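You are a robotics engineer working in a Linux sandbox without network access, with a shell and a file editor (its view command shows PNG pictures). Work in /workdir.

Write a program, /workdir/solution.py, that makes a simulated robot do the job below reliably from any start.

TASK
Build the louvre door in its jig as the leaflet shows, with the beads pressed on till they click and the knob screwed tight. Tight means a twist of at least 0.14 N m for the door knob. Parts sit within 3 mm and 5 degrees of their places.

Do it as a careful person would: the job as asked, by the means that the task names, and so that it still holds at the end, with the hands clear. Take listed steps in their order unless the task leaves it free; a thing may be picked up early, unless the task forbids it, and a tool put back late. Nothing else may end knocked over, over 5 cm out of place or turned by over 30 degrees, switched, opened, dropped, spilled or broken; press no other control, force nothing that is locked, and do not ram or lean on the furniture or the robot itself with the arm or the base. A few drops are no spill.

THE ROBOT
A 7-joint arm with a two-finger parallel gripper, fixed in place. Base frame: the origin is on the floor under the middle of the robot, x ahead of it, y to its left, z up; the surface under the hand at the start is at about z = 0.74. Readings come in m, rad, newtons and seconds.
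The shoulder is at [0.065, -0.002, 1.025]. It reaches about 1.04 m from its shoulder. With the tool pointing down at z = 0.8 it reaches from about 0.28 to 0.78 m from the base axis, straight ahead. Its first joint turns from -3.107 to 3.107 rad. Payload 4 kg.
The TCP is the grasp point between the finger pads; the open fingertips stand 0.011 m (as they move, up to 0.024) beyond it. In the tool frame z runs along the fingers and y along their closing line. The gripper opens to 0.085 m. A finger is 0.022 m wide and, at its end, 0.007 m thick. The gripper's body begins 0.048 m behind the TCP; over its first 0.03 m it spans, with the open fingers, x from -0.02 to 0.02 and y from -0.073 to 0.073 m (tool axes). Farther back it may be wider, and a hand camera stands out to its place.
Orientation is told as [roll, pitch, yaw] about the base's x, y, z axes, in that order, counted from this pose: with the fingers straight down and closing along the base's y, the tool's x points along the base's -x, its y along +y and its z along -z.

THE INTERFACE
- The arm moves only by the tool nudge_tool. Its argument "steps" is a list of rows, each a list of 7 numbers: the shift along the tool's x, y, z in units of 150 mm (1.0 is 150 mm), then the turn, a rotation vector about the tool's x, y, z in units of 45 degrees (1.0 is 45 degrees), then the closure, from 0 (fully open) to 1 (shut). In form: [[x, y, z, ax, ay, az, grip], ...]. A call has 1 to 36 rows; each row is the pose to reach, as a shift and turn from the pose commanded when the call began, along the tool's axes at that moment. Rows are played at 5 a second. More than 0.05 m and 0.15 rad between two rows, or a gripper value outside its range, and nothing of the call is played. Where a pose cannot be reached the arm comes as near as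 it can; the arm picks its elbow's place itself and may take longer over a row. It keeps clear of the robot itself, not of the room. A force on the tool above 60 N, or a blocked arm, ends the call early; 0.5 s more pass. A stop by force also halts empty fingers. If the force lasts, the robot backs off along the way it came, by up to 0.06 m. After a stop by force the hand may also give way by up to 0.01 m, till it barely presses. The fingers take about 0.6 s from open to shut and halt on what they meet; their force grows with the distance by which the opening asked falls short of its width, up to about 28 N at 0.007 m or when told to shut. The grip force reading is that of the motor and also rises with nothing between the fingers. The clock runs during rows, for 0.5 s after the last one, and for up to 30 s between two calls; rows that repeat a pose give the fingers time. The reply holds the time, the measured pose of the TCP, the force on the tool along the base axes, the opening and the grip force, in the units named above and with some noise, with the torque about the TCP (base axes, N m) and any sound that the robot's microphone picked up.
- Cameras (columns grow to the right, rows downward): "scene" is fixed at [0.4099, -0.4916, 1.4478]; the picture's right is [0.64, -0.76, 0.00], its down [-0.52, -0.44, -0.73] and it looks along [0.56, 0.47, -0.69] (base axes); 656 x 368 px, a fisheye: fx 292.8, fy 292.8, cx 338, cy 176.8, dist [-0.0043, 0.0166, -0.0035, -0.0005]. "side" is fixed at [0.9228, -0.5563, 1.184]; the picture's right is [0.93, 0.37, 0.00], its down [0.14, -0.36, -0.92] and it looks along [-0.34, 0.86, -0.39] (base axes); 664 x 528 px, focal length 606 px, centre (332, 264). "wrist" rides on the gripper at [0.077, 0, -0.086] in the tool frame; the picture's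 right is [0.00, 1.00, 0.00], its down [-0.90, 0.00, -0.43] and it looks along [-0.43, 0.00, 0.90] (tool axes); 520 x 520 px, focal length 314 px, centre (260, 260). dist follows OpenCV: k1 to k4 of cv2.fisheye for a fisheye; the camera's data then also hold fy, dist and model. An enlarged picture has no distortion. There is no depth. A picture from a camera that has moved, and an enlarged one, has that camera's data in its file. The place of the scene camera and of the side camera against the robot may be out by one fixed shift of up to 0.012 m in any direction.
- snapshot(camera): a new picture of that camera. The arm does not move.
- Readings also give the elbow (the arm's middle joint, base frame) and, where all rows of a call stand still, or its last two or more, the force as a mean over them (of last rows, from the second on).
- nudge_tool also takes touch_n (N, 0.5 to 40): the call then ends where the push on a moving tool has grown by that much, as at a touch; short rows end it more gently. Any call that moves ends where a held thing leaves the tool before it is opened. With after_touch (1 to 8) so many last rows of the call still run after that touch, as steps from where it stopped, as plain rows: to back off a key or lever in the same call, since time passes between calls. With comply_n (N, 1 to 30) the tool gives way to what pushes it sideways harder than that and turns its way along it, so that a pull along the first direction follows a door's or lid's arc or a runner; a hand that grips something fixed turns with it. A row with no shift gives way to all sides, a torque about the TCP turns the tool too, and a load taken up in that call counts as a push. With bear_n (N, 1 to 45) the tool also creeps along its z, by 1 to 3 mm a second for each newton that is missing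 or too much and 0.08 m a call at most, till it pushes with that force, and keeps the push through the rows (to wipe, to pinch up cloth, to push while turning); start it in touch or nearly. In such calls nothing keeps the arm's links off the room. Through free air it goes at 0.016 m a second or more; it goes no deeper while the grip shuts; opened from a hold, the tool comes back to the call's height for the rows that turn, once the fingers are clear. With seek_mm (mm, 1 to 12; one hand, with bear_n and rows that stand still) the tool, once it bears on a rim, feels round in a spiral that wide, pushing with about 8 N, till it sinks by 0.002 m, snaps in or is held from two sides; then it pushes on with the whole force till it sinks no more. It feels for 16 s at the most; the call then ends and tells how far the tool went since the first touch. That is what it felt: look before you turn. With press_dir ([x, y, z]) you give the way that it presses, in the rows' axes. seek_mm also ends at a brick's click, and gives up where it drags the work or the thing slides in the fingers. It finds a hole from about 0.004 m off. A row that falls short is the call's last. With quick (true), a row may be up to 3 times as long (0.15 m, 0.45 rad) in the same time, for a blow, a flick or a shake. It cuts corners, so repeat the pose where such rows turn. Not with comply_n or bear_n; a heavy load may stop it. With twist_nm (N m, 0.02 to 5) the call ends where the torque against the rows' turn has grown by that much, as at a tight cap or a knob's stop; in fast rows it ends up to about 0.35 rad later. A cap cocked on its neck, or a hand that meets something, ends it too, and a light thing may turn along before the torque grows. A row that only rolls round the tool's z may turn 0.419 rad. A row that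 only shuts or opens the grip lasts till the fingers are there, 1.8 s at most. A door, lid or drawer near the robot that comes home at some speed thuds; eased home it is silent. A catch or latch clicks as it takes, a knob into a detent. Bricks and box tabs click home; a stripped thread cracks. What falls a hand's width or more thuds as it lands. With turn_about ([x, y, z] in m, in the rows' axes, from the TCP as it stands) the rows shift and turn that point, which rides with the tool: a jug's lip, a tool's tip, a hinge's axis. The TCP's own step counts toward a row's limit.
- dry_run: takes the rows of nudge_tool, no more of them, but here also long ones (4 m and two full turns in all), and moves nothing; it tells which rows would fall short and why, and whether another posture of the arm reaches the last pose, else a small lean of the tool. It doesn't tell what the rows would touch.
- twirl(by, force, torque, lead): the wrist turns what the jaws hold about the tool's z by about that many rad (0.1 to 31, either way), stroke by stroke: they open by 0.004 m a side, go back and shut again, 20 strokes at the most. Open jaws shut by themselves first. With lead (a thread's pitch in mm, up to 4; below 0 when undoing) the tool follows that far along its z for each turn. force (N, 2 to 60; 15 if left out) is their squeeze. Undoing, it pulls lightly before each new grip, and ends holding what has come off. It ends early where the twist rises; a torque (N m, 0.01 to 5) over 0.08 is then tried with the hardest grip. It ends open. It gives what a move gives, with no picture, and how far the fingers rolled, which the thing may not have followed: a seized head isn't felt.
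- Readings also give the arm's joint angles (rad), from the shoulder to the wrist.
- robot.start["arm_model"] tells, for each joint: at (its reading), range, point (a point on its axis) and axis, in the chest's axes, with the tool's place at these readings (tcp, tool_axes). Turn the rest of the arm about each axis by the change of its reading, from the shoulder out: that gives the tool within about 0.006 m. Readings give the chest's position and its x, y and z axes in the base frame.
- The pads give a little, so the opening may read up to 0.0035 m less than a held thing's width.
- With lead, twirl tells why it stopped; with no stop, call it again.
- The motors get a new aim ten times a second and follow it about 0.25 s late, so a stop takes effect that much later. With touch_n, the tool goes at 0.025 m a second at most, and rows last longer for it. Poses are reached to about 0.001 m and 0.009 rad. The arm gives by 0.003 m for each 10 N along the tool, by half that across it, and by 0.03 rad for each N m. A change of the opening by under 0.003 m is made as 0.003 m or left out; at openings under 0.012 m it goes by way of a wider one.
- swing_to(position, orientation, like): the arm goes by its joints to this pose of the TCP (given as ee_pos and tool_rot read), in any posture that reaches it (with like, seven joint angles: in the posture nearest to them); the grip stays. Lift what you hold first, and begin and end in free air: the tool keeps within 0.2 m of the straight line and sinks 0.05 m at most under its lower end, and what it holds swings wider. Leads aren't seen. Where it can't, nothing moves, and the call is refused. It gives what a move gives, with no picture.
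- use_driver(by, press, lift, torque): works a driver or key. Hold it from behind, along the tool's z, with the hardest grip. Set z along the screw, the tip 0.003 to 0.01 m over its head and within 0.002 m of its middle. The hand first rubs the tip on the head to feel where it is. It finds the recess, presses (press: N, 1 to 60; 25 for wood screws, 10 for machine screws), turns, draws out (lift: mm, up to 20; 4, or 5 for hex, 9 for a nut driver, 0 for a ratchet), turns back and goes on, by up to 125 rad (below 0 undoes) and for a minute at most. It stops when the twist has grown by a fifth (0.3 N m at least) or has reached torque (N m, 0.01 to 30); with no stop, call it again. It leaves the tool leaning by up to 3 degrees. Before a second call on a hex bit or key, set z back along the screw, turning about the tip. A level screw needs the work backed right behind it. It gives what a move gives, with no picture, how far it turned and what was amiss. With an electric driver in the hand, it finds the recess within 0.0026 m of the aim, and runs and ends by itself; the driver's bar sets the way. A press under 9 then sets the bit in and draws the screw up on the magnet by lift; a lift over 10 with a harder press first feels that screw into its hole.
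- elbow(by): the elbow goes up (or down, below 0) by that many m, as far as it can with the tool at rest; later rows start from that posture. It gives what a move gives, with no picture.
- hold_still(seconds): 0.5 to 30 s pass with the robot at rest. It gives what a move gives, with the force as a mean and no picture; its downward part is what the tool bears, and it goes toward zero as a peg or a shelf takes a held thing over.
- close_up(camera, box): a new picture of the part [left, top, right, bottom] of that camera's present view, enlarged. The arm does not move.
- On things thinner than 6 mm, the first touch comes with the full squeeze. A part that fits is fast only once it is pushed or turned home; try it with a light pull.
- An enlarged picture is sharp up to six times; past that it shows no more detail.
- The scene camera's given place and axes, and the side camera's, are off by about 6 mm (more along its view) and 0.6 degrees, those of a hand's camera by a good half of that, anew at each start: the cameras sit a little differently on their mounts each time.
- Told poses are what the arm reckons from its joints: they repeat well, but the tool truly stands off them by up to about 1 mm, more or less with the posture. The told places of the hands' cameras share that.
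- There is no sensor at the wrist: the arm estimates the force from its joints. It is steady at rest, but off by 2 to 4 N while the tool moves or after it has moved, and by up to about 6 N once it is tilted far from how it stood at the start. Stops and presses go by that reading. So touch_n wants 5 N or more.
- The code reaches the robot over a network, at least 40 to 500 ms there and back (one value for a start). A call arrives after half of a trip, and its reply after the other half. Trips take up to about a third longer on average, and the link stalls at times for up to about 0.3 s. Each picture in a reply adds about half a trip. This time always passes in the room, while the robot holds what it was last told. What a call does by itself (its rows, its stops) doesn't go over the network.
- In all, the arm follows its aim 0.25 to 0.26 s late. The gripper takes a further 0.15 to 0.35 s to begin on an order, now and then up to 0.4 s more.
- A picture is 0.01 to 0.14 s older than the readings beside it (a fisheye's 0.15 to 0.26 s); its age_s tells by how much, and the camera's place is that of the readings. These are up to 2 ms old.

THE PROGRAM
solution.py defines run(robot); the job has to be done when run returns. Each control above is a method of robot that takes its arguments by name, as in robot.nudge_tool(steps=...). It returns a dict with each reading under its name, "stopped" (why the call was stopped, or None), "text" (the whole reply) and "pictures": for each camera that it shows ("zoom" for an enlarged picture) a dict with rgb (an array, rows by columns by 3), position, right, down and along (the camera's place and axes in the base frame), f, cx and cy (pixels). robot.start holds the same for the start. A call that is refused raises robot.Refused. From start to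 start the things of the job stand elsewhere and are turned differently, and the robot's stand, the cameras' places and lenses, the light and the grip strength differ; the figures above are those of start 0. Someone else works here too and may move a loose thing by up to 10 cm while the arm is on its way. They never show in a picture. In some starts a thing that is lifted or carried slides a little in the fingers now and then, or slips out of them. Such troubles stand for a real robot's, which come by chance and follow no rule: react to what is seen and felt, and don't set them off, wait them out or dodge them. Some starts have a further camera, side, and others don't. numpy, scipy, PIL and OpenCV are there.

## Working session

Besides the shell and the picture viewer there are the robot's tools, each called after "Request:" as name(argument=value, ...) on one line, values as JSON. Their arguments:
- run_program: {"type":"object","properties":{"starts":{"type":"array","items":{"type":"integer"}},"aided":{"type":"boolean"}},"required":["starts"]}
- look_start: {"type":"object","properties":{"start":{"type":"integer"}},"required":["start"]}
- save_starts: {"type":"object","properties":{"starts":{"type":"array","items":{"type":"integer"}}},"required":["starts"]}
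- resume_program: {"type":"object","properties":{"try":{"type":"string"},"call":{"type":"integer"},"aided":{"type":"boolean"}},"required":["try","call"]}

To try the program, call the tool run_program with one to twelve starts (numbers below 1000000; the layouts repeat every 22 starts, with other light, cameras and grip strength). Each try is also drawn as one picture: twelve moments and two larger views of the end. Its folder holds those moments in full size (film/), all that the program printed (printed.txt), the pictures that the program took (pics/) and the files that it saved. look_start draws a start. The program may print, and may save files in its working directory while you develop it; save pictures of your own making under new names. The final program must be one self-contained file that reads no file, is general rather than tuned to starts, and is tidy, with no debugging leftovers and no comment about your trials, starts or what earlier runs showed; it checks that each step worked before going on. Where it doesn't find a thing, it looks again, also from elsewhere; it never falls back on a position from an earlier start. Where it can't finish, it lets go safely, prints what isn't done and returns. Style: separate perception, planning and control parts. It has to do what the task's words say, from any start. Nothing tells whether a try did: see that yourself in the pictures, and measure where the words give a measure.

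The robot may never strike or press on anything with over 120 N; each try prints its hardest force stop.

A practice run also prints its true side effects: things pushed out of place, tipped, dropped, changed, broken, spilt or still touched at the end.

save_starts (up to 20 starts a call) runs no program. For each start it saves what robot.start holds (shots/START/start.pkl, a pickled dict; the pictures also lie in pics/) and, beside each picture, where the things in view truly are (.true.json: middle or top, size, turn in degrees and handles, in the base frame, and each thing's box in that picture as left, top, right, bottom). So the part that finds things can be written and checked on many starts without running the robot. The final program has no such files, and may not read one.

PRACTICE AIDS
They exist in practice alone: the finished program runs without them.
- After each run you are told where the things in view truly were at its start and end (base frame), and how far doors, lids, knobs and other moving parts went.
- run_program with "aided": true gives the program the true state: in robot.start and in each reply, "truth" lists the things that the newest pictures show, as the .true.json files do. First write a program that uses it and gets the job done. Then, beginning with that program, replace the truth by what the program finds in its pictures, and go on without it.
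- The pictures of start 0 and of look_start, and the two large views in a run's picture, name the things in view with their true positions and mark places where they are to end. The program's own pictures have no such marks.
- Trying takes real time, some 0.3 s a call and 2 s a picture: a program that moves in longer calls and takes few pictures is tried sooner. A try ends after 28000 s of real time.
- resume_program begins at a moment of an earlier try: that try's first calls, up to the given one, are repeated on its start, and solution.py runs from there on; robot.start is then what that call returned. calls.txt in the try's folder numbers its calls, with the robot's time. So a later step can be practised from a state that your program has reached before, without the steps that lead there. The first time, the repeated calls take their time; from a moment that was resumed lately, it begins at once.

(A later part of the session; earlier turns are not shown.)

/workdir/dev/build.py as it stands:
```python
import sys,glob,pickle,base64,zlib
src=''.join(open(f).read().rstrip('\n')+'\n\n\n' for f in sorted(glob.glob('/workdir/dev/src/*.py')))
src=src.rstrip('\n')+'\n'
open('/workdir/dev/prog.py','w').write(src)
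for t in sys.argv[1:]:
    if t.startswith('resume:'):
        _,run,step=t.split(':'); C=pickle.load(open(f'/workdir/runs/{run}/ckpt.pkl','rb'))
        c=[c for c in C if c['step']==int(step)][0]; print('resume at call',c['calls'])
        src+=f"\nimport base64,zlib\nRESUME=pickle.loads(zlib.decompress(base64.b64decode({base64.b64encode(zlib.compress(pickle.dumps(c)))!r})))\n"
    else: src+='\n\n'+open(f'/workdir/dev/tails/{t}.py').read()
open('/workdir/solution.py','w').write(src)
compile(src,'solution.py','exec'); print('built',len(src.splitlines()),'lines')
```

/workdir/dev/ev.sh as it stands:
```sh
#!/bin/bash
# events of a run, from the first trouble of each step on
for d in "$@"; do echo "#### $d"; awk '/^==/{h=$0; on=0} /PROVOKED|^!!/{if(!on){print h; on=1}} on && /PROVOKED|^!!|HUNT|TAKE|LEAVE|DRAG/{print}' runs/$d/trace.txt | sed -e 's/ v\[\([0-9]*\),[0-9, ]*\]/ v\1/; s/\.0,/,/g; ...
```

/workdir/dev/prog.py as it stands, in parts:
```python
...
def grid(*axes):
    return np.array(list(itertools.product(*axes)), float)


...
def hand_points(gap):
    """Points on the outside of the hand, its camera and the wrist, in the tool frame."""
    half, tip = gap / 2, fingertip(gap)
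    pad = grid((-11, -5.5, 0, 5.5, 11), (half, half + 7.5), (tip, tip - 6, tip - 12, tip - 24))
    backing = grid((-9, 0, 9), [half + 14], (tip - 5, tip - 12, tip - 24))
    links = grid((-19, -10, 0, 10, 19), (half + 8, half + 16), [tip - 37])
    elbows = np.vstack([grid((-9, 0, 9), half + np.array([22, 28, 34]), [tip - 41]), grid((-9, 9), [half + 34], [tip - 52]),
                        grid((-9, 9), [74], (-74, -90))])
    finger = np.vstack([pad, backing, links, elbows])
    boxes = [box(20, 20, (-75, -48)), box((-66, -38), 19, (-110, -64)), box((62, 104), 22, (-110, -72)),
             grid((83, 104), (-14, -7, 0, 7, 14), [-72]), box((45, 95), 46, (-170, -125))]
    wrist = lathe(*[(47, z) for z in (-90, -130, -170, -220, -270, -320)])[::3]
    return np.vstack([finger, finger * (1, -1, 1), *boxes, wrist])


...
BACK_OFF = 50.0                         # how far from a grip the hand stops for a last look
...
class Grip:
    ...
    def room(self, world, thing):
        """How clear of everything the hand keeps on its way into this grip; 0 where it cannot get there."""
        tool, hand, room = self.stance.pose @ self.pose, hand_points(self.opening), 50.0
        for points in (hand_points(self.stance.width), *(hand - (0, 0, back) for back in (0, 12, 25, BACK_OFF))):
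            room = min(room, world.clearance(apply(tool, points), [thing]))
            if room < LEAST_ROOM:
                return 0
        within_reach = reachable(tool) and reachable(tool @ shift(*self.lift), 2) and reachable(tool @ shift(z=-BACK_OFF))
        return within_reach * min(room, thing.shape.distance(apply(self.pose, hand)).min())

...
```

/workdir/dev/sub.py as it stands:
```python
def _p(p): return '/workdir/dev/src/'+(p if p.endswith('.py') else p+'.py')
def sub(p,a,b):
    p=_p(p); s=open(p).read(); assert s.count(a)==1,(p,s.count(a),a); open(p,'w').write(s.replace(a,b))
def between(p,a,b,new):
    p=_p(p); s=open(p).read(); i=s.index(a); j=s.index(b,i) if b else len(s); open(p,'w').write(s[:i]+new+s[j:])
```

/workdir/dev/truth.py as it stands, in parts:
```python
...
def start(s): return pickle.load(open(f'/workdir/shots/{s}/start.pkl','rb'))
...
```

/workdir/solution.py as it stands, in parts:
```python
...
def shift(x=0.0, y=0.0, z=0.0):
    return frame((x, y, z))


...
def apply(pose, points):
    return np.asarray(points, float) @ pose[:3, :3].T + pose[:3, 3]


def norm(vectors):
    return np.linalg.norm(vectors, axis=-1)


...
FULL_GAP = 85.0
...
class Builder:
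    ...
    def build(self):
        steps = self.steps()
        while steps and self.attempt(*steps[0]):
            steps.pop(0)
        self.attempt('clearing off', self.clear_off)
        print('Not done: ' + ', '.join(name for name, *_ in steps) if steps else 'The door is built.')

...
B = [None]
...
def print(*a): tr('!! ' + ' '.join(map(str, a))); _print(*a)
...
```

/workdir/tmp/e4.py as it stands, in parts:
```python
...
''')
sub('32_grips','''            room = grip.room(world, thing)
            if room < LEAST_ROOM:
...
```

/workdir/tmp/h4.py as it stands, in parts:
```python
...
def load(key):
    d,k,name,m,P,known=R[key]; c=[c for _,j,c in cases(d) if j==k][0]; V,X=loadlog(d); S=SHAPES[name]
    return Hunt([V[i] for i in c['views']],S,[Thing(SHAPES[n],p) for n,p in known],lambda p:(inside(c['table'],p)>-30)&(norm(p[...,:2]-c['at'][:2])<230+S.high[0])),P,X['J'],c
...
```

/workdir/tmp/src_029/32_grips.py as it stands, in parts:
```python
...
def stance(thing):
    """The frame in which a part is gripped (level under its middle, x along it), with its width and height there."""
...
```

```bash
cd /workdir && cat > tmp/e5.py <<'EOF'
import sys; sys.path.insert(0,'dev')
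from sub import *
sub('32_grips','''        for points in (hand_points(self.stance.width), *(hand - (0, 0, back) for back in (0, 12, 25, BACK_OFF))):
''','''        way_in = np.vstack([hand - (0, 0, back) for back in (6, 12, 18, 25, 32, 40, BACK_OFF)])
        for points in (hand_points(self.stance.width), hand, way_in):
''')
EOF
python3 tmp/e5.py && python3 dev/build.py log trace t1 && time python3 tmp/g4.py 034_start157.0 ; dev/ev.sh 034_start148 | sed -n '/19 knob/,$p'; dev/ev.sh 034_start147 | sed -n '/peg 3/,/slat 2/p' | head -24;  dev/ev.sh 034_start154 | sed -n '/slat 4/,/slat 5/p' | head -24; dev/ev.sh 034_start152 | sed -n '/19 knob/,$p'
```

```text
built 2255 lines
034_start157.0 peg at=[-466.  103.   -8.] up=[ 1. -0.  0.] rough (12.0, 0.7, 14.0, 180.0, 40.0, 0.0, 0.0) w=8 -> [-328.  191.    9.] up=[0. 0. 1.] t=8
== 19 knob
 PROVOKED knob at [-3. 25. 65.]
!! knob: the knob SLIP
 HUNT16 knob v231 m=1.21 sc=0.10 at=[-45. 151.7 1.3] up=[0.91 0. 0.42] yaw=172
 HUNT17 knob v235 m=1.27 sc=0.11 at=[-44.9 151.6 1. ] up=[0.91 0. 0.42] yaw=173
 DRAG knob [-45. 152. 44.] -> [-90. 191. 44.]
 HUNT18 knob v243 m=1.69 sc=0.38 at=[-59.5 154.6 3.3] up=[0.01 0. -1. ] yaw=-96
 TAKE knob at=[-59.5 154.6 3.3] up=[0.01 0. -1. ] yaw=-96 (0, 7, 20, 0, 30, -16, 0) w=31.8
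!! knob: the fingers have missed the knob
 HUNT19 knob v253 m=1.67 sc=0.41 at=[-70.2 160.3 3.1] up=[0.01 0. -1. ] yaw=-77
 TAKE knob at=[-70.2 160.3 3.1] up=[0.01 0. -1. ] yaw=-77 (0, 7, 10, 0, 30, -16, 0) w=31.8
!! knob: the fingers have missed the knob
 HUNT20 knob v263 m=1.69 sc=0.45 at=[-78.1 160.8 3.6] up=[0.01 0. -1. ] yaw=-62
 TAKE knob at=[-78.1 160.8 3.6] up=[0.01 0. -1. ] yaw=-62 (0, 7, 20, 0, -20, 0, 12) w=31.8
 LEAVE at=[-302.8 130.2 4.8] up=[0. 0. -1.] yaw=53
 HUNT21 knob v273 m=1.73 sc=0.40 at=[-302.6 130.7 3.3] up=[0.01 -0. -1. ] yaw=-123
 TAKE knob at=[-302.6 130.7 3.3] up=[0.01 -0. -1. ] yaw=-123 (0, 7, 20, 0, 40, 0, 0) w=31.8
 LEAVE at=[-318.3 126.6 4.8] up=[-1. 0. 0.] yaw=-167
 HUNT22 knob v283 m=1.39 sc=0.18 at=[-318.5 125.1 3.6] up=[1. 0. 0.03] yaw=-164
 TAKE knob at=[-318.5 125.1 3.6] up=[1. 0. 0.03] yaw=-164 (0, 7, 20, 180, 40, 0, 0) w=31.8
 LEAVE at=[-302.8 130.2 4.8] up=[0. 0. 1.] yaw=-127
 TAKE knob at=[-301.3 131.3 4.8] up=[-0. -0. 1.] yaw=-128 (0, 10, 20, 45, 0, 0, 0) w=31.8
== 21 clearing off
!! The door is built.
== 6 peg 3
!! peg 3: the peg SLIP
 HUNT0 peg v47 m=1.53 sc=0.58 at=[-243.5 105.8 -8.5] up=[1. -0. -0.01] yaw=140
 TAKE peg at=[-243.5 105.8 -8.5] up=[1. -0. -0.01] yaw=140 (0, 1.8, 14, 180, 30, 0, 0) w=8.0
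 LEAVE at=[-561.1 63.8 8.7] up=[0. 0. 1.] yaw=65
 HUNT1 peg v57 m=1.44 sc=0.51 at=[-559.9 63.7 8.2] up=[0. 0. -1.] yaw=-24
 TAKE peg at=[-559.9 63.7 8.2] up=[0. 0. -1.] yaw=-24 (0, 30, 14, 135, 0, 0, 0) w=8.0
!! peg 3: the peg SLIP
 HUNT2 peg v67 m=1.43 sc=0.53 at=[-232.3 82.2 -9.1] up=[1. -0. -0.01] yaw=-24
 TAKE peg at=[-232.3 82.2 -9.1] up=[1. -0. -0.01] yaw=-24 (0, 1.8, 14, 180, 40, 0, 0) w=8.0
!! peg 3: the peg is no longer where it was
 HUNT3 peg v77 m=1.44 sc=0.54 at=[-297.3 100.8 -8.7] up=[1. -0. 0.02] yaw=156
 TAKE peg at=[-297.3 100.8 -8.7] up=[1. -0. 0.02] yaw=156 (-5, 1.8, 14, 0, -40, 0, 0) w=8.0
 LEAVE at=[-261. 204. 8.7] up=[0. 0. 1.] yaw=65
 HUNT4 peg v87 m=1.48 sc=0.53 at=[-261. 203.6 8.1] up=[0. 0. 1.] yaw=129
 TAKE peg at=[-261. 203.6 8.1] up=[0. 0. 1.] yaw=129 (0, 30, 14, 135, 0, 0, 0) w=8.0
== 8 slat 1
 PROVOKED slat at [147. 0. 64.]
!! slat 1: the slat SLIP
 HUNT5 slat v104 m=1.44 sc=0.46 at=[246.2 -79.8 14.1] up=[0. 1. -0.03] yaw=90
 TAKE slat at=[246.2 -79.8 14.1] up=[0. 1. -0.03] yaw=90 (58, 0.7, 14, 180, -40, 0, 24) w=30.0
!! slat 1: the fingers have missed the slat
 HUNT6 slat v113 m=1.32 sc=0.33 at=[232. -82.3 13.6] up=[0.18 -0.59 0.79] yaw=-67
 TAKE slat at=[232. -82.3 13.6] up=[0.18 -0.59 0.79] yaw=-67 (0, 21, 9, 180, 0, 16, 0) w=6.0
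== 11 slat 4
 PROVOKED slat at [147. -0. 48.]
!! slat 4: the slat SLIP
 HUNT11 slat v127 m=0.90 sc=0.16 at=[177.3 -15.3 22.5] up=[0. 0.59 0.81] yaw=-90
 HUNT12 slat v131 m=0.57 sc=0.09 at=[152.4 -11.1 33.1] up=[0. 1. -0.06] yaw=90
 HUNT13 slat v144 m=0.84 sc=0.01 at=[-81. -121.6 -11. ] up=[-0.01 1. 0.06] yaw=0
 HUNT14 slat v148 m=0.00 
 HUNT15 slat v152 m=0.86 sc=0.01 at=[62.1 -121.4 0.7] up=[0. 0.99 0.15] yaw=180
!! slat 4: the slat is not to be seen on the table
 HUNT16 slat v160 m=1.11 sc=0.20 at=[177.6 -15.3 23.4] up=[-0.01 -0.58 0.81] yaw=90
 HUNT17 slat v164 m=0.73 sc=0.02 at=[-106.3 -1. 16.7] up=[0. -0.69 -0.72] yaw=90
 TAKE slat at=[177.6 -15.3 23.4] up=[-0.01 -0.58 0.81] yaw=90 (-40, 1.8, 8, 0, -20, 0, 0) w=30.0
 LEAVE at=[-492.1 -32.7 -8.7] up=[0. -1. 0.] yaw=127
 HUNT18 slat v173 m=1.32 sc=0.42 at=[-489.2 -30.4 -8.5] up=[0. -1. -0.01] yaw=-53
 TAKE slat at=[-489.2 -30.4 -8.5] up=[0. -1. -0.01] yaw=-53 (0, 1.8, 14, 180, 0, 0, 0) w=30.0
== 17 far bead
 PROVOKED bead at [263. 57. 61.]
!! far bead: the bead SLIP
 HUNT19 bead v203 m=1.27 sc=0.40 at=[344.3 21.4 3.2] up=[0. -0. 1.] yaw=-180
 TAKE bead at=[344.3 21.4 3.2] up=[0. -0. 1.] yaw=-180 (28, 1.5, 16, 180, 0, 0, 0) w=24.0
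== 19 knob
 PROVOKED knob at [-371. 64. 43.]
!! knob: the knob SLIP
 HUNT20 knob v224 m=1.31 sc=0.30 at=[-268.9 130.4 4.3] up=[0. 0. 1.] yaw=39
== 19 knob
 PROVOKED knob at [20. 24. 66.]
!! knob: the knob SLIP
 HUNT17 knob v203 m=1.06 sc=0.17 at=[22.5 195. -1.5] up=[0.99 0. 0.13] yaw=74
 HUNT18 knob v207 m=1.22 sc=0.17 at=[21.2 193.5 3.4] up=[1. 0. -0.07] yaw=64
 TAKE knob at=[21.2 193.5 3.4] up=[1. 0. -0.07] yaw=64 (0, 7, 20, 180, -30, 0, 0) w=31.8
 LEAVE at=[-524. 56.5 4. ] up=[1. 0. 0.] yaw=79
 HUNT19 knob v217 m=1.14 sc=0.21 at=[-523.6 58.4 -0.9] up=[0.99 -0. 0.15] yaw=77
 HUNT20 knob v221 m=1.16 sc=0.17 at=[-524.3 59.8 2.5] up=[0.03 -0. -1. ] yaw=122
 TAKE knob at=[-524.3 59.8 2.5] up=[0.03 -0. -1. ] yaw=122 (0, 7, 20, 0, 40, 0, 0) w=31.8
!! knob: the knob is no longer where it was
 HUNT21 knob v231 m=1.53 sc=0.20 at=[-524.1 58.2 1.3] up=[0.91 -0. 0.41] yaw=80
 TAKE knob at=[-524.1 58.2 1.3] up=[0.91 -0. 0.41] yaw=80 (0, 3, 20, 180, 40, 0, 0) w=31.8
 LEAVE at=[-524. 56.5 4. ] up=[0. 0. 1.] yaw=115
 TAKE knob at=[-523.8 56.5 4. ] up=[-0. -0. 1.] yaw=115 (0, 10, 20, 45, 0, 0, 0) w=31.8
== 21 clearing off
!! The door is built.
real	0m9.148s
user	0m9.235s
sys	0m0.099s
```

```bash
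cd /workdir && cat > tmp/e6.py <<'EOF'
import sys; sys.path.insert(0,'dev')
from sub import *
sub('10_kit','''    elbows = np.vstack([grid((-9, 0, 9), half + np.array([22, 28, 34]), [tip - 41]), grid((-9, 9), [half + 34], [tip - 52]),
                        grid((-9, 9), [74], (-74, -90))])
''','''    elbows = np.vstack([grid((-13, -4, 4, 13), half + np.array([22, 28, 34]), [tip - 41]),
                        grid((-13, 13), [half + 34], [tip - 52]), grid((-9, 9), [74], (-74, -90))])
''')
EOF
python3 tmp/e6.py && python3 dev/build.py log trace t1 && time python3 tmp/g4.py 034_start157.0 034_start147.0 034_start147.3 034_start155.3; grep -n "peg 3" runs/034_start157/calls.txt | head -3; grep -n "PROVOKED" -B2 -A3 runs/034_start157/trace.txt | cut -c1-120; grep -n "HUNT13" -B3 runs/034_start155/trace.txt | cut -c1-100;  grep -n "PROVOKED rail" -B2 -A3 runs/034_start149/trace.txt | cut -c1-100; cat dev/tails/x7.py
```

```text
built 2255 lines
034_start157.0 peg at=[-466.  103.   -8.] up=[ 1. -0.  0.] rough (5.0, 0.7, 14.0, 180.0, 30.0, 0.0, 0.0) w=8 -> [-510.  106.    9.] up=[0. 0. 1.] t=10
034_start147.0 peg at=[-244.  106.   -8.] up=[ 1.   -0.   -0.01] rough (0.0, 1.8, 14.0, 180.0, 30.0, 0.0, 0.0) w=8 -> [-561.   64.    9.] up=[0. 0. 1.] t=5
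034_start147.3 peg at=[-297.  101.   -9.] up=[ 1.   -0.    0.02] rough (-5.0, 1.8, 14.0, 0.0, -40.0, 0.0, 0.0) w=8 -> [-261.  204.    9.] up=[0. 0. 1.] t=5
034_start155.3 peg at=[-379.   71.   -8.] up=[ 1.   -0.    0.01] rough (-12.0, 1.8, 14.0, 180.0, 20.0, 0.0, 12.0) w=8 -> [-524.   18.    9.] up=[0. 0. 1.] t=43
244-  #165 nudge n=5  F=[ 1.3  2.1 -1.1] gap=12.4  
245-  #166 nudge n=2  F=[ 2.4  0.1 -1. ] gap=12.4   | err=[ 0.3  0.6 -0.  -0.2 -0.2 -0.1]
246:  PROVOKED peg at [-272.  125.   44.]
247-!! peg 3: the peg has slipped out of the fingers
248-  #167 nudge n=4  F=[ 2.4  0.1 -1. ] gap=22.3   | err=[ 0.4  0.6  0.1 -0.2 -0.2 -0.1]
249-  #168 nudge n=5  F=[ 1.7  0.5 -0.8] gap=22.3   | err=[ 0.5  0.1  0.4 -0.2 -0.2 -0.1]
626-  #484 nudge n=11  F=[ 2.4 -1.   1.3] gap=0.0   | err=[ 0.4 -0.1 -0.4  0.1  0.  -0.1]
627-  view 142 q=[-0.5  0.6  0.2  1.6 -0.4  0.9 -1.6]
628-  likely v[139, 140, 141, 142] 0.48@[111.   1.  29.] 0.43@[109. -13.  26.] 0.42@[112. -13.  17.]
629:  HUNT13 slat v[139, 140, 141, 142] m=1.29 sc=0.33 at=[110.7   0.8  28.7] up=[0.17 0.72 0.67] ya
200-  #127 nudge n=6  F=[ 0.7 -0.4  0. ] gap=51.1  
201-  #128 nudge n=2  F=[ 1.4 -0.5 -2.2] gap=51.1   | err=[-0.1  0.4 -0.2 -0.   0.   0.1]
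202:  PROVOKED rail at [231.  41.  79.]
203-!! right rail: the rail has slipped out of the fingers
204-  #129 nudge n=4  F=[ 1.4 -0.5 -2.2] gap=61.2   | err=[-0.1  0.3 -0.2 -0.   0.   0.1]
205-  #130 nudge n=5  F=[ 0.6  0.8 -1.4] gap=61.2   | err=[-0.3  0.2 -0.4  0.1  0.   0.1]
# practice only: resumes later than the checkpoint, with one part marked as astray at a place in the jig's frame
_restore7 = restore
def restore(c):
    _restore7(c); b = B[0]; a = b.arm
    a.aim, a.closure = a.pose, 1 - min(a.gap / FULL_GAP, 1)
    name, was, now = STRAY
    t = min([t for t in b.world.things if t.shape.name == name and t not in b.world.fitted.values()], key=lambda t: norm(t.position - apply(b.jig, was)))
    t.pose, t.astray, t.tries = b.jig @ shift(*now), True, 1
real	0m53.667s
user	1m3.819s
sys	0m0.273s
```

```bash
cd /workdir && cat > dev/multi.py <<'EOF'
# builds a solution that can be resumed at several moments: args run:step:call:last[:name:was:now]
import sys,subprocess,pickle,zlib,base64,re
subprocess.run(['python3','/workdir/dev/build.py','log','trace','t1'])
cases=[]
for a in sys.argv[1:]:
    run,step,call,last,*stray=a.split(':')
    c=[c for c in pickle.load(open(f'/workdir/runs/{run}/ckpt.pkl','rb')) if c['step']==int(step)][0]
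    call=int(call) or c['calls']
    clock=float([l for l in open(f'/workdir/runs/{run}/calls.txt') if l.split()[0]==str(call)][0].split()[1])
    cases.append((clock,c,int(last),(stray[0],eval(stray[1]),eval(stray[2])) if stray else None)); print(run,'call',call,clock)
open('/workdir/solution.py','a').write(f'''
import base64,zlib
CASES=pickle.loads(zlib.decompress(base64.b64decode({base64.b64encode(zlib.compress(pickle.dumps(cases)))!r})))
_restore7=restore
def restore(c):
    _restore7(c); b=B[0]; a=b.arm
    if not STRAY: return
    a.aim,a.closure=a.pose,1-min(a.gap/FULL_GAP,1)
    name,was,now=STRAY
    t=min([t for t in b.world.things if t.shape.name==name and t not in b.world.fitted.values()],key=lambda t:norm(t.position-apply(b.jig,was)))
    t.pose,t.astray,t.tries=b.jig@shift(*now),True,1
_run=run
def run(robot):
    global RESUME,LAST,STRAY
    _,RESUME,LAST,STRAY=min(CASES,key=lambda c:abs(c[0]-robot.start['clock']))
    _run(robot)
''')
EOF
grep "TAKE" runs/034_start157/trace.txt | sed -n '7p' | cut -c1-80; grep "TAKE rail" runs/034_start149/trace.txt | sed -n '2p'| cut -c1-80; sed -n '/== 9 /,$p' runs/034_start155/trace.txt | grep -m1 TAKE | cut -c1-80; head -2 runs/034_start155/calls.txt
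```

```text
  TAKE peg at=[-392.2  137.6   15.2] up=[-0. -0.  1.] yaw=125 (0.0, 30.0, 14.0, 
  TAKE rail at=[335.1 223.8   3.2] up=[ 0. -0.  1.] yaw=167 (0.0, 6.0, 20.0, 180
  TAKE slat at=[266.8 -94.6  18.1] up=[0. 0. 1.] yaw=90 (0.0, 21.0, 7.0, 0.0, 0.
1 6.5 s swing_to
2 8.7 s nudge_tool
```

```bash
cd /workdir && python3 dev/multi.py "034_start157:6:166:6:peg:(-392,138,15):(-272,125,-12)" "034_start149:3:128:3:rail:(335,224,0):(231,41,-12)" "034_start155:9:464:9:slat:(267,-95,3):(110,0,10)"
```

```text
built 2255 lines
034_start157 call 166 383.2
034_start149 call 128 336.7
034_start155 call 464 1285.5
```

Request:
resume_program(try="034_start157", call=166, aided=true)

```text
start 157: the program ran to its end; ended at 486 s after 43 calls; force stops 0; side effects: none; picture: runs/035_start157/film.png
truly, at the start (base frame, m): knob stile middle [0.527, 0.098, 0.761], turned -4.0 degrees; plain stile middle [0.532, 0.179, 0.755], turned -1.0 degrees; door rail middle [0.74, -0.48, 0.755], turned 172.0 degrees; door rail middle [0.43, 0.336, 0.755], turned 47.0 degrees; walnut peg middle [0.587, 0.278, 0.767], turned 180.0 degrees; walnut peg middle [0.587, 0.242, 0.767], turned 180.0 degrees; walnut peg middle [0.623, 0.278, 0.767], turned 180.0 degrees; walnut peg middle [0.623, 0.242, 0.767], turned 180.0 degrees; louvre slat middle [0.39, -0.391, 0.77], turned -90.0 degrees; louvre slat middle [0.39, -0.417, 0.77], turned -90.0 degrees; louvre slat middle [0.39, -0.443, 0.77], turned -90.0 degrees; louvre slat middle [0.39, -0.469, 0.77], turned -90.0 degrees; louvre slat middle [0.39, -0.495, 0.77], turned -90.0 degrees; louvre slat middle [0.39, -0.521, 0.77], turned -90.0 degrees; louvre slat middle [0.39, -0.547, 0.77], turned -90.0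 degrees; louvre slat middle [0.39, -0.573, 0.77], turned -90.0 degrees
truly, at the end (base frame, m): knob stile middle [0.397, -0.15, 0.773], turned -90.0 degrees; plain stile middle [0.573, -0.15, 0.767], turned -90.0 degrees; door rail middle [0.485, -0.297, 0.767], turned -90.0 degrees; door rail middle [0.486, -0.003, 0.767], turned 90.0 degrees; walnut peg middle [0.588, 0.316, 0.744], turned 179.0 degrees; walnut peg middle [0.397, -0.003, 0.773], turned 135.0 degrees; walnut peg middle [0.397, -0.297, 0.773], turned 105.0 degrees; walnut peg middle [0.573, -0.003, 0.773], turned 135.0 degrees; louvre slat middle [0.39, -0.391, 0.77], turned -90.0 degrees; louvre slat middle [0.39, -0.417, 0.77], turned -90.0 degrees; louvre slat middle [0.39, -0.443, 0.77], turned -90.0 degrees; louvre slat middle [0.39, -0.469, 0.77], turned -90.0 degrees; louvre slat middle [0.39, -0.495, 0.77], turned -90.0 degrees; louvre slat middle [0.39, -0.521, 0.77], turned -90.0 degrees; louvre slat middle [0.39, -0.547, 0.77], turned -90.0 degrees; louvre slat middle [0.39, -0.573, 0.77], turned -90.0 degrees
The door is built.
```

Request:
resume_program(try="034_start149", call=128, aided=true)

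```text
start 149: the program ran to its end; ended at 1327 s after 302 calls; force stops 0; side effects: none; picture: runs/036_start149/film.png
truly, at the start (base frame, m): knob stile middle [0.346, 0.496, 0.761], turned 42.0 degrees; plain stile middle [0.329, 0.596, 0.755], turned 46.0 degrees; door rail middle [0.915, 0.229, 0.755], turned 32.0 degrees; door rail middle [0.128, 0.608, 0.755], turned -104.0 degrees; walnut peg middle [0.289, 0.682, 0.767], turned -135.0 degrees; walnut peg middle [0.315, 0.657, 0.767], turned -135.0 degrees; walnut peg middle [0.315, 0.708, 0.767], turned -135.0 degrees; walnut peg middle [0.34, 0.682, 0.767], turned -135.0 degrees; louvre slat middle [0.623, 0.07, 0.77], turned -45.0 degrees; louvre slat middle [0.641, 0.052, 0.77], turned -45.0 degrees; louvre slat middle [0.66, 0.033, 0.77], turned -45.0 degrees; louvre slat middle [0.678, 0.015, 0.77], turned -45.0 degrees; louvre slat middle [0.697, -0.004, 0.77], turned -45.0 degrees; louvre slat middle [0.715, -0.022, 0.77], turned -45.0 degrees; louvre slat middle [0.733, -0.04, 0.77], turned -45.0 degrees; louvre slat middle [0.752, -0.059, 0.77], turned -45.0 degrees
truly, at the end (base frame, m): knob stile middle [0.457, 0.245, 0.773], turned -45.0 degrees; plain stile middle [0.582, 0.37, 0.767], turned -45.0 degrees; door rail middle [0.624, 0.204, 0.767], turned -45.0 degrees; door rail middle [0.416, 0.412, 0.767], turned 135.0 degrees; walnut peg middle [0.289, 0.682, 0.767], turned -135.0 degrees; walnut peg middle [0.315, 0.657, 0.767], turned -135.0 degrees; walnut peg middle [0.315, 0.708, 0.767], turned -135.0 degrees; walnut peg middle [0.34, 0.682, 0.767], turned -135.0 degrees; louvre slat middle [0.623, 0.07, 0.77], turned -45.0 degrees; louvre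 slat middle [0.641, 0.052, 0.77], turned -45.0 degrees; louvre slat middle [0.66, 0.033, 0.77], turned -45.0 degrees; louvre slat middle [0.678, 0.015, 0.77], turned -45.0 degrees; louvre slat middle [0.697, -0.004, 0.77], turned -45.0 degrees; louvre slat middle [0.715, -0.022, 0.77], turned -45.0 degrees; louvre slat middle [0.733, -0.04, 0.77], turned -45.0 degrees; louvre slat middle [0.752, -0.059, 0.77], turned -45.0 degrees
right rail: the fingers have missed the rail
right rail: the fingers have missed the rail
right rail: the fingers have missed the rail
right rail: the fingers have missed the rail
right rail: the fingers have missed the rail
right rail: the fingers have missed the rail
right rail: the rail has slipped out of the fingers
right rail: the rail has slipped out of the fingers
The door is built.
```

Request:
resume_program(try="034_start155", call=464, aided=true)

```text
start 155: the program ran to its end; ended at 1525 s after 89 calls; force stops 0; side effects: none; picture: runs/037_start155/film.png
truly, at the start (base frame, m): knob stile middle [0.487, 0.099, 0.761], turned -4.0 degrees; plain stile middle [0.508, 0.179, 0.755], turned -2.0 degrees; door rail middle [0.664, -0.518, 0.755], turned -173.0 degrees; door rail middle [0.521, 0.35, 0.755], turned -84.0 degrees; walnut peg middle [0.587, 0.278, 0.767], turned 180.0 degrees; walnut peg middle [0.587, 0.242, 0.767], turned 180.0 degrees; walnut peg middle [0.623, 0.278, 0.767], turned 180.0 degrees; walnut peg middle [0.623, 0.242, 0.767], turned 180.0 degrees; louvre slat middle [0.39, -0.391, 0.77], turned -90.0 degrees; louvre slat middle [0.39, -0.417, 0.77], turned -90.0 degrees; louvre slat middle [0.39, -0.443, 0.77], turned -90.0 degrees; louvre slat middle [0.39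, -0.469, 0.77], turned -90.0 degrees; louvre slat middle [0.39, -0.495, 0.77], turned -90.0 degrees; louvre slat middle [0.39, -0.521, 0.77], turned -90.0 degrees; louvre slat middle [0.39, -0.547, 0.77], turned -90.0 degrees; louvre slat middle [0.39, -0.573, 0.77], turned -90.0 degrees
truly, at the end (base frame, m): knob stile middle [0.397, -0.15, 0.773], turned -90.0 degrees; plain stile middle [0.573, -0.15, 0.767], turned -90.0 degrees; door rail middle [0.485, -0.297, 0.767], turned -90.0 degrees; door rail middle [0.485, -0.003, 0.767], turned -90.0 degrees; walnut peg middle [0.397, -0.297, 0.773], turned 75.0 degrees; walnut peg middle [0.397, -0.003, 0.773], turned 135.0 degrees; walnut peg middle [0.573, -0.297, 0.773], turned 168.0 degrees; walnut peg middle [0.573, -0.003, 0.773], turned 135.0 degrees; louvre slat middle [0.485, -0.043, 0.768], turned -90.0 degrees; louvre slat middle [0.485, -0.251, 0.768], turned -90.0 degrees; louvre slat middle [0.39, -0.443, 0.77], turned -90.0 degrees; louvre slat middle [0.39, -0.469, 0.77], turned -90.0 degrees; louvre slat middle [0.39, -0.495, 0.77], turned -90.0 degrees; louvre slat middle [0.39, -0.521, 0.77], turned -90.0 degrees; louvre slat middle [0.39, -0.547, 0.77], turned -90.0 degrees; louvre slat middle [0.39, -0.573, 0.77], turned -90.0 degrees
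slat 2: the slat has slipped out of the fingers
The door is built.
```

```bash
cd /workdir; for r in $(ls runs | tail -3); do echo "## $r"; grep -E '^!!|HUNT|TAKE|LEAVE|DRAG|Error' runs/$r/trace.txt | sed -e 's/ v\[\([0-9]*\),[0-9, ]*\]/ v\1/; s/\.0,/,/g; s/  */ /g' | cut -c1-130; done
```

```text
## 035_start157
 HUNT0 peg v4 m=1.43 sc=0.50 at=[-428.1 137.8 13.7] up=[0. 0. 1.] yaw=77
 TAKE peg at=[-428.1 137.8 13.7] up=[0. 0. 1.] yaw=77 (0, 30, 14, 225, 0, 0, 0.0) w=8.0
!! The door is built.
## 036_start149
 HUNT0 rail v4 m=1.38 sc=0.40 at=[322.6 264.6 2.7] up=[ 0. -0. -1.] yaw=176
 TAKE rail at=[322.6 264.6 2.7] up=[ 0. -0. -1.] yaw=176 (0, 16, 30, 180, -50, -8, 24.0) w=42.0
!! right rail: the fingers have missed the rail
 HUNT1 rail v13 m=1.36 sc=0.40 at=[325.6 284.6 3.2] up=[-0. -0.01 -1. ] yaw=-178
 TAKE rail at=[325.6 284.6 3.2] up=[-0. -0.01 -1. ] yaw=-178 (0, 16, 30, 180, -50, -8, 24.0) w=42.0
!! right rail: the fingers have missed the rail
 HUNT2 rail v22 m=1.38 sc=0.40 at=[324.1 306.9 3.2] up=[ 0. -0.01 -1. ] yaw=-169
 TAKE rail at=[324.1 306.9 3.2] up=[ 0. -0.01 -1. ] yaw=-169 (25, 16, 30, 180, -50, -8, 24.0) w=42.0
!! right rail: the fingers have missed the rail
 HUNT3 rail v31 m=1.35 sc=0.37 at=[322.3 328.7 2.9] up=[ 0. -0.01 -1. ] yaw=-165
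 TAKE rail at=[322.3 328.7 2.9] up=[ 0. -0.01 -1. ] yaw=-165 (0, 23, 30, 180, -60, 0, 24.0) w=42.0
!! right rail: the fingers have missed the rail
 HUNT4 rail v40 m=0.72 sc=0.41 at=[325.3 333.1 -7.2] up=[0. 0.68 0.73] yaw=23
 HUNT5 rail v44 m=1.35 sc=0.39 at=[326.8 329.2 3.6] up=[-0. 0.02 -1. ] yaw=23
 TAKE rail at=[326.8 329.2 3.6] up=[-0. 0.02 -1. ] yaw=23 (0, 16, 30, 0, -50, 8, 24.0) w=42.0
!! right rail: the fingers have missed the rail
 HUNT6 rail v53 m=1.00 sc=0.31 at=[335.3 359.2 3.7] up=[-0. -0.01 -1. ] yaw=-149
 HUNT7 rail v57 m=1.30 sc=0.35 at=[318.5 348.9 3.4] up=[-0. 0.01 -1. ] yaw=31
 TAKE rail at=[318.5 348.9 3.4] up=[-0. 0.01 -1. ] yaw=31 (-25, 23, 30, 0, -50, 0, 24.0) w=42.0
!! right rail: the fingers have missed the rail
 HUNT8 rail v66 m=1.28 sc=0.31 at=[327. 350. 2.9] up=[-0. 0.02 -1. ] yaw=37
 TAKE rail at=[327. 350. 2.9] up=[-0. 0.02 -1. ] yaw=37 (-50, 16, 14, 0, -50, -8, 24.0) w=42.0
!! right rail: the rail has slipped out of the fingers
 HUNT9 rail v75 m=0.97 sc=0.32 at=[369.6 385.3 3.8] up=[-0.01 -0.01 -1. ] yaw=42
 HUNT10 rail v79 m=1.33 sc=0.37 at=[333.3 352.9 3.7] up=[ 0. -0.01 -1. ] yaw=-138
 TAKE rail at=[333.3 352.9 3.7] up=[ 0. -0.01 -1. ] yaw=-138 (50, 16, 30, 180, -50, 0, 24.0) w=42.0
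 LEAVE at=[-327.8 62.8 14. ] up=[ 0. -0.74 -0.67] yaw=-101
!! right rail: the rail has slipped out of the fingers
 HUNT11 rail v88 m=1.11 sc=0.33 at=[-286.4 63.9 9.5] up=[ 0. -1. 0.] yaw=-140
 HUNT12 rail v92 m=1.45 sc=0.33 at=[-294. 57.6 9.4] up=[-0. -1. 0.] yaw=-140
 TAKE rail at=[-294. 57.6 9.4] up=[-0. -1. 0.] yaw=-140 (0, 16, 14, 0, 0, 0, 0.0) w=30.0
 LEAVE at=[-481.1 -24.1 13.6] up=[ 0. -0.67 0.74] yaw=127
 TAKE rail at=[-467.1 -13.4 3.4] up=[ 0. -0. 1.] yaw=127 (0, 14, 20, 0, 0, 0, 0.0) w=42.0
!! The door is built.
## 037_start155
 HUNT0 slat v4 m=1.23 sc=0.30 at=[110.5 0.9 28.4] up=[-0.16 0.73 -0.67] yaw=-98
 HUNT1 slat v8 m=1.23 sc=0.28 at=[110.5 0.9 28.6] up=[0.17 0.72 0.67] yaw=82
 TAKE slat at=[110.5 0.9 28.6] up=[0.17 0.72 0.67] yaw=82 (20, 0.7, 14, 0, 0, 0, 0.0) w=30.0
!! slat 2: the slat has slipped out of the fingers
 HUNT2 slat v17 m=1.27 sc=0.29 at=[99. 3. 30.1] up=[-0.16 -0.7 0.69] yaw=-88
 TAKE slat at=[99. 3. 30.1] up=[-0.16 -0.7 0.69] yaw=-88 (0, 0.7, 14, 180, 10, 0, 0.0) w=30.0
!! The door is built.
```

```bash
cd /workdir; grep -A6 "TAKE rail" runs/036_start149/trace.txt | grep -v "view\|^--" | sed -E 's/ +/ /g; s/\.0,/,/g' | cut -c1-150 | awk '/TAKE/{n=0} {n++} n==1||n>=5' | head -40; echo; grep -h -A7 "TAKE.*, -\?\(12\|24\).0) w" runs/03[234]*/trace.txt | grep -v "view\|^--" | awk '/TAKE/{t=$2" "substr($0,index($0,"(")); n=0} /touch_n/{n=1; next} n==1{match($0,/gap=[0-9.]+/); print t, substr($0,RSTART,RLENGTH); n=0}' | sed 's/\.0,/,/g' | sort | head -50
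```

```text
 TAKE rail at=[322.6 264.6 2.7] up=[ 0. -0. -1.] yaw=176 (0, 16, 30, 180, -50, -8, 24.0) w=42.0
 fit0 rail v[8] d=[-0.08 -0.13 -0.38 0.02 -0. -0.05] sup=0.97/0.00 n=148
 #142 nudge n=13 {'touch_n': 9} F=[ 1.4 -0.4 -0.6] gap=72.0 | err=[-0.4 0.1 -0.3 -0. 0.1 0. ]
 TAKE rail at=[325.6 284.6 3.2] up=[-0. -0.01 -1. ] yaw=-178 (0, 16, 30, 180, -50, -8, 24.0) w=42.0
 #170 nudge n=13 {'touch_n': 9} F=[ 0.6 1.4 -1.7] gap=72.0 | err=[ 0.3 -0.2 0.3 -0.1 -0.1 0.1]
 #171 nudge n=4 F=[0.5 0.5 5. ] gap=0.0 | err=[11.2 -2.3 -5.4 0.3 1. 0.4]
 TAKE rail at=[324.1 306.9 3.2] up=[ 0. -0.01 -1. ] yaw=-169 (25, 16, 30, 180, -50, -8, 24.0) w=42.0
 #197 nudge n=12 {'touch_n': 9} F=[ 2. 0. -1.3] gap=72.8 | err=[-0.1 0.5 -0.4 0.1 -0. 0.1]
 #198 nudge n=4 F=[ 0.6 -2.4 5.6] gap=0.0 | err=[12. 0.2 -4.9 -0. 0.9 0.1]
 TAKE rail at=[322.3 328.7 2.9] up=[ 0. -0.01 -1. ] yaw=-165 (0, 23, 30, 180, -60, 0, 24.0) w=42.0
 #224 nudge n=13 {'touch_n': 9} F=[ 0.4 0.3 -1.5] gap=72.0 | err=[-0. 0.1 0.3 -0.1 0.1 0.1]
 #225 nudge n=4 F=[0.4 0.9 2.6] gap=0.0 | err=[ 7.5 -2.4 -3.6 0.3 0.7 0.1]
 TAKE rail at=[326.8 329.2 3.6] up=[-0. 0.02 -1. ] yaw=23 (0, 16, 30, 0, -50, 8, 24.0) w=42.0
 #258 nudge n=14 {'touch_n': 9} F=[ 1. 0.4 -0.7] gap=72.0 | err=[ 0.1 -0.5 -0. -0.1 -0.2 0.2]
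 #259 nudge n=4 F=[ 1.6 -0.9 4.5] gap=0.0 | err=[11.5 -1.2 -5.2 0.3 0.8 0.1]
 TAKE rail at=[318.5 348.9 3.4] up=[-0. 0.01 -1. ] yaw=31 (-25, 23, 30, 0, -50, 0, 24.0) w=42.0
 #294 nudge n=13 {'touch_n': 9} F=[ 1.2 1.1 -1.7] gap=72.0 | err=[-0.5 0.5 -0. 0.1 -0.2 0.1]
 #295 nudge n=4 F=[ 1.3 -0.7 2.2] gap=0.0 | err=[ 7.9 0.9 -3.4 -0. 0.7 0.3]
 TAKE rail at=[327. 350. 2.9] up=[-0. 0.02 -1. ] yaw=37 (-50, 16, 14, 0, -50, -8, 24.0) w=42.0
 #320 nudge n=12 {'touch_n': 9} F=[ 0.8 0.6 -0.9] gap=56.4 | err=[-0.4 0.6 -0. -0. -0.2 -0.1]
 #321 nudge n=4 F=[1.2 0.4 0.8] gap=43.5 | err=[ 4.1 1.2 -2.7 -0.1 0.3 -0. ]
 TAKE rail at=[333.3 352.9 3.7] up=[ 0. -0.01 -1. ] yaw=-138 (50, 16, 30, 180, -50, 0, 24.0) w=42.0
 #353 nudge n=14 {'touch_n': 9} F=[ 0.5 -0.2 -1.6] gap=71.6 | err=[-0.4 0.2 0.4 0.2 -0.2 -0.1]
 #354 nudge n=4 F=[1. 0.5 0.6] gap=45.6 | err=[ 2.1 0.6 -1.3 -0.2 0. 0.1]
 TAKE rail at=[-294. 57.6 9.4] up=[-0. -1. 0.] yaw=-140 (0, 16, 14, 0, 0, 0, 0.0) w=30.0
 fit8 rail v[96] d=[-0.08 0.06 0.12 0. -0.02 -0.02] sup=0.96/0.00 n=198
 #390 nudge n=13 {'touch_n': 9} F=[-1.8 -0.3 0.4] gap=44.5 | err=[-0.2 -0.2 0.5 -0. 0.1 0.2]
 TAKE rail at=[-467.1 -13.4 3.4] up=[ 0. -0. 1.] yaw=127 (0, 14, 20, 0, 0, 0, 0.0) w=42.0
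 #403 nudge n=13 {'touch_n': 9} F=[ 0.4 -0.7 1.1] gap=61.9 | err=[ 0.3 0.7 0.2 0.2 0. -0.1]
 #404 nudge n=4 F=[-0.1 -0.7 0.8] gap=42.0 | err=[ 0.4 0.4 -0.1 0.2 0. -0.1]

bead (-28, 1.5, 16, 0, -30, 0, -12.0) w=24.0 gap=24.0
bead (28, 1.5, 16, 180, -30, 0, 12.0) w=24.0 gap=24.0
knob (0, 10, 20, 0, -50, 8, 12.0) w=31.8 gap=32.0
knob (0, 10, 20, 270, 10, 0, 12.0) w=31.8 gap=31.6
knob (0, 7, 20, 0, -20, 0, 12.0) w=31.8 gap=31.7
peg (-12, 1.8, 14, 180, 20, 0, 12.0) w=8.0 gap=7.6
rail (0, 14, 20, 0, -60, 0, -12.0) w=42.0 gap=42.0
rail (0, 14, 20, 0, -60, 0, -12.0) w=42.0 gap=42.1
rail (0, 14, 20, 0, 10, -8, 12.0) w=42.0 gap=43.2
rail (0, 14, 20, 0, 10, -8, 12.0) w=42.0 gap=43.2
rail (0, 14, 20, 0, 10, -8, 12.0) w=42.0 gap=43.3
rail (0, 14, 20, 0, 20, -8, 12.0) w=42.0 gap=43.2
rail (0, 14, 20, 180, -20, -8, 12.0) w=42.0 gap=43.1
rail (0, 14, 20, 180, -20, -8, 12.0) w=42.0 gap=43.2
rail (0, 14, 20, 180, -40, 0, 12.0) w=42.0 gap=42.0
rail (0, 6, 20, 180, -20, -24, 12.0) w=42.0 gap=45.6
rail (0, 6, 20, 180, -20, -24, 12.0) w=42.0 gap=45.6
rail (0, 6, 20, 180, -20, -24, 12.0) w=42.0 gap=46.4
rail (0, 6, 20, 180, -30, -24, 12.0) w=42.0 gap=46.8
rail (25, 14, 20, 180, -40, 0, 12.0) w=42.0 gap=42.0
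rail (25, 6, 20, 180, -20, -24, 12.0) w=42.0 gap=45.6
rail (25, 6, 20, 180, -40, -24, 12.0) w=42.0 gap=45.2
slat (0, 1.8, 14, 0, -10, 0, 12.0) w=30.0 gap=0.0
slat (0, 1.8, 14, 180, -10, 0, -12.0) w=30.0 gap=0.0
slat (58, 0.7, 14, 180, -40, 0, 24.0) w=30.0 gap=0.0
```

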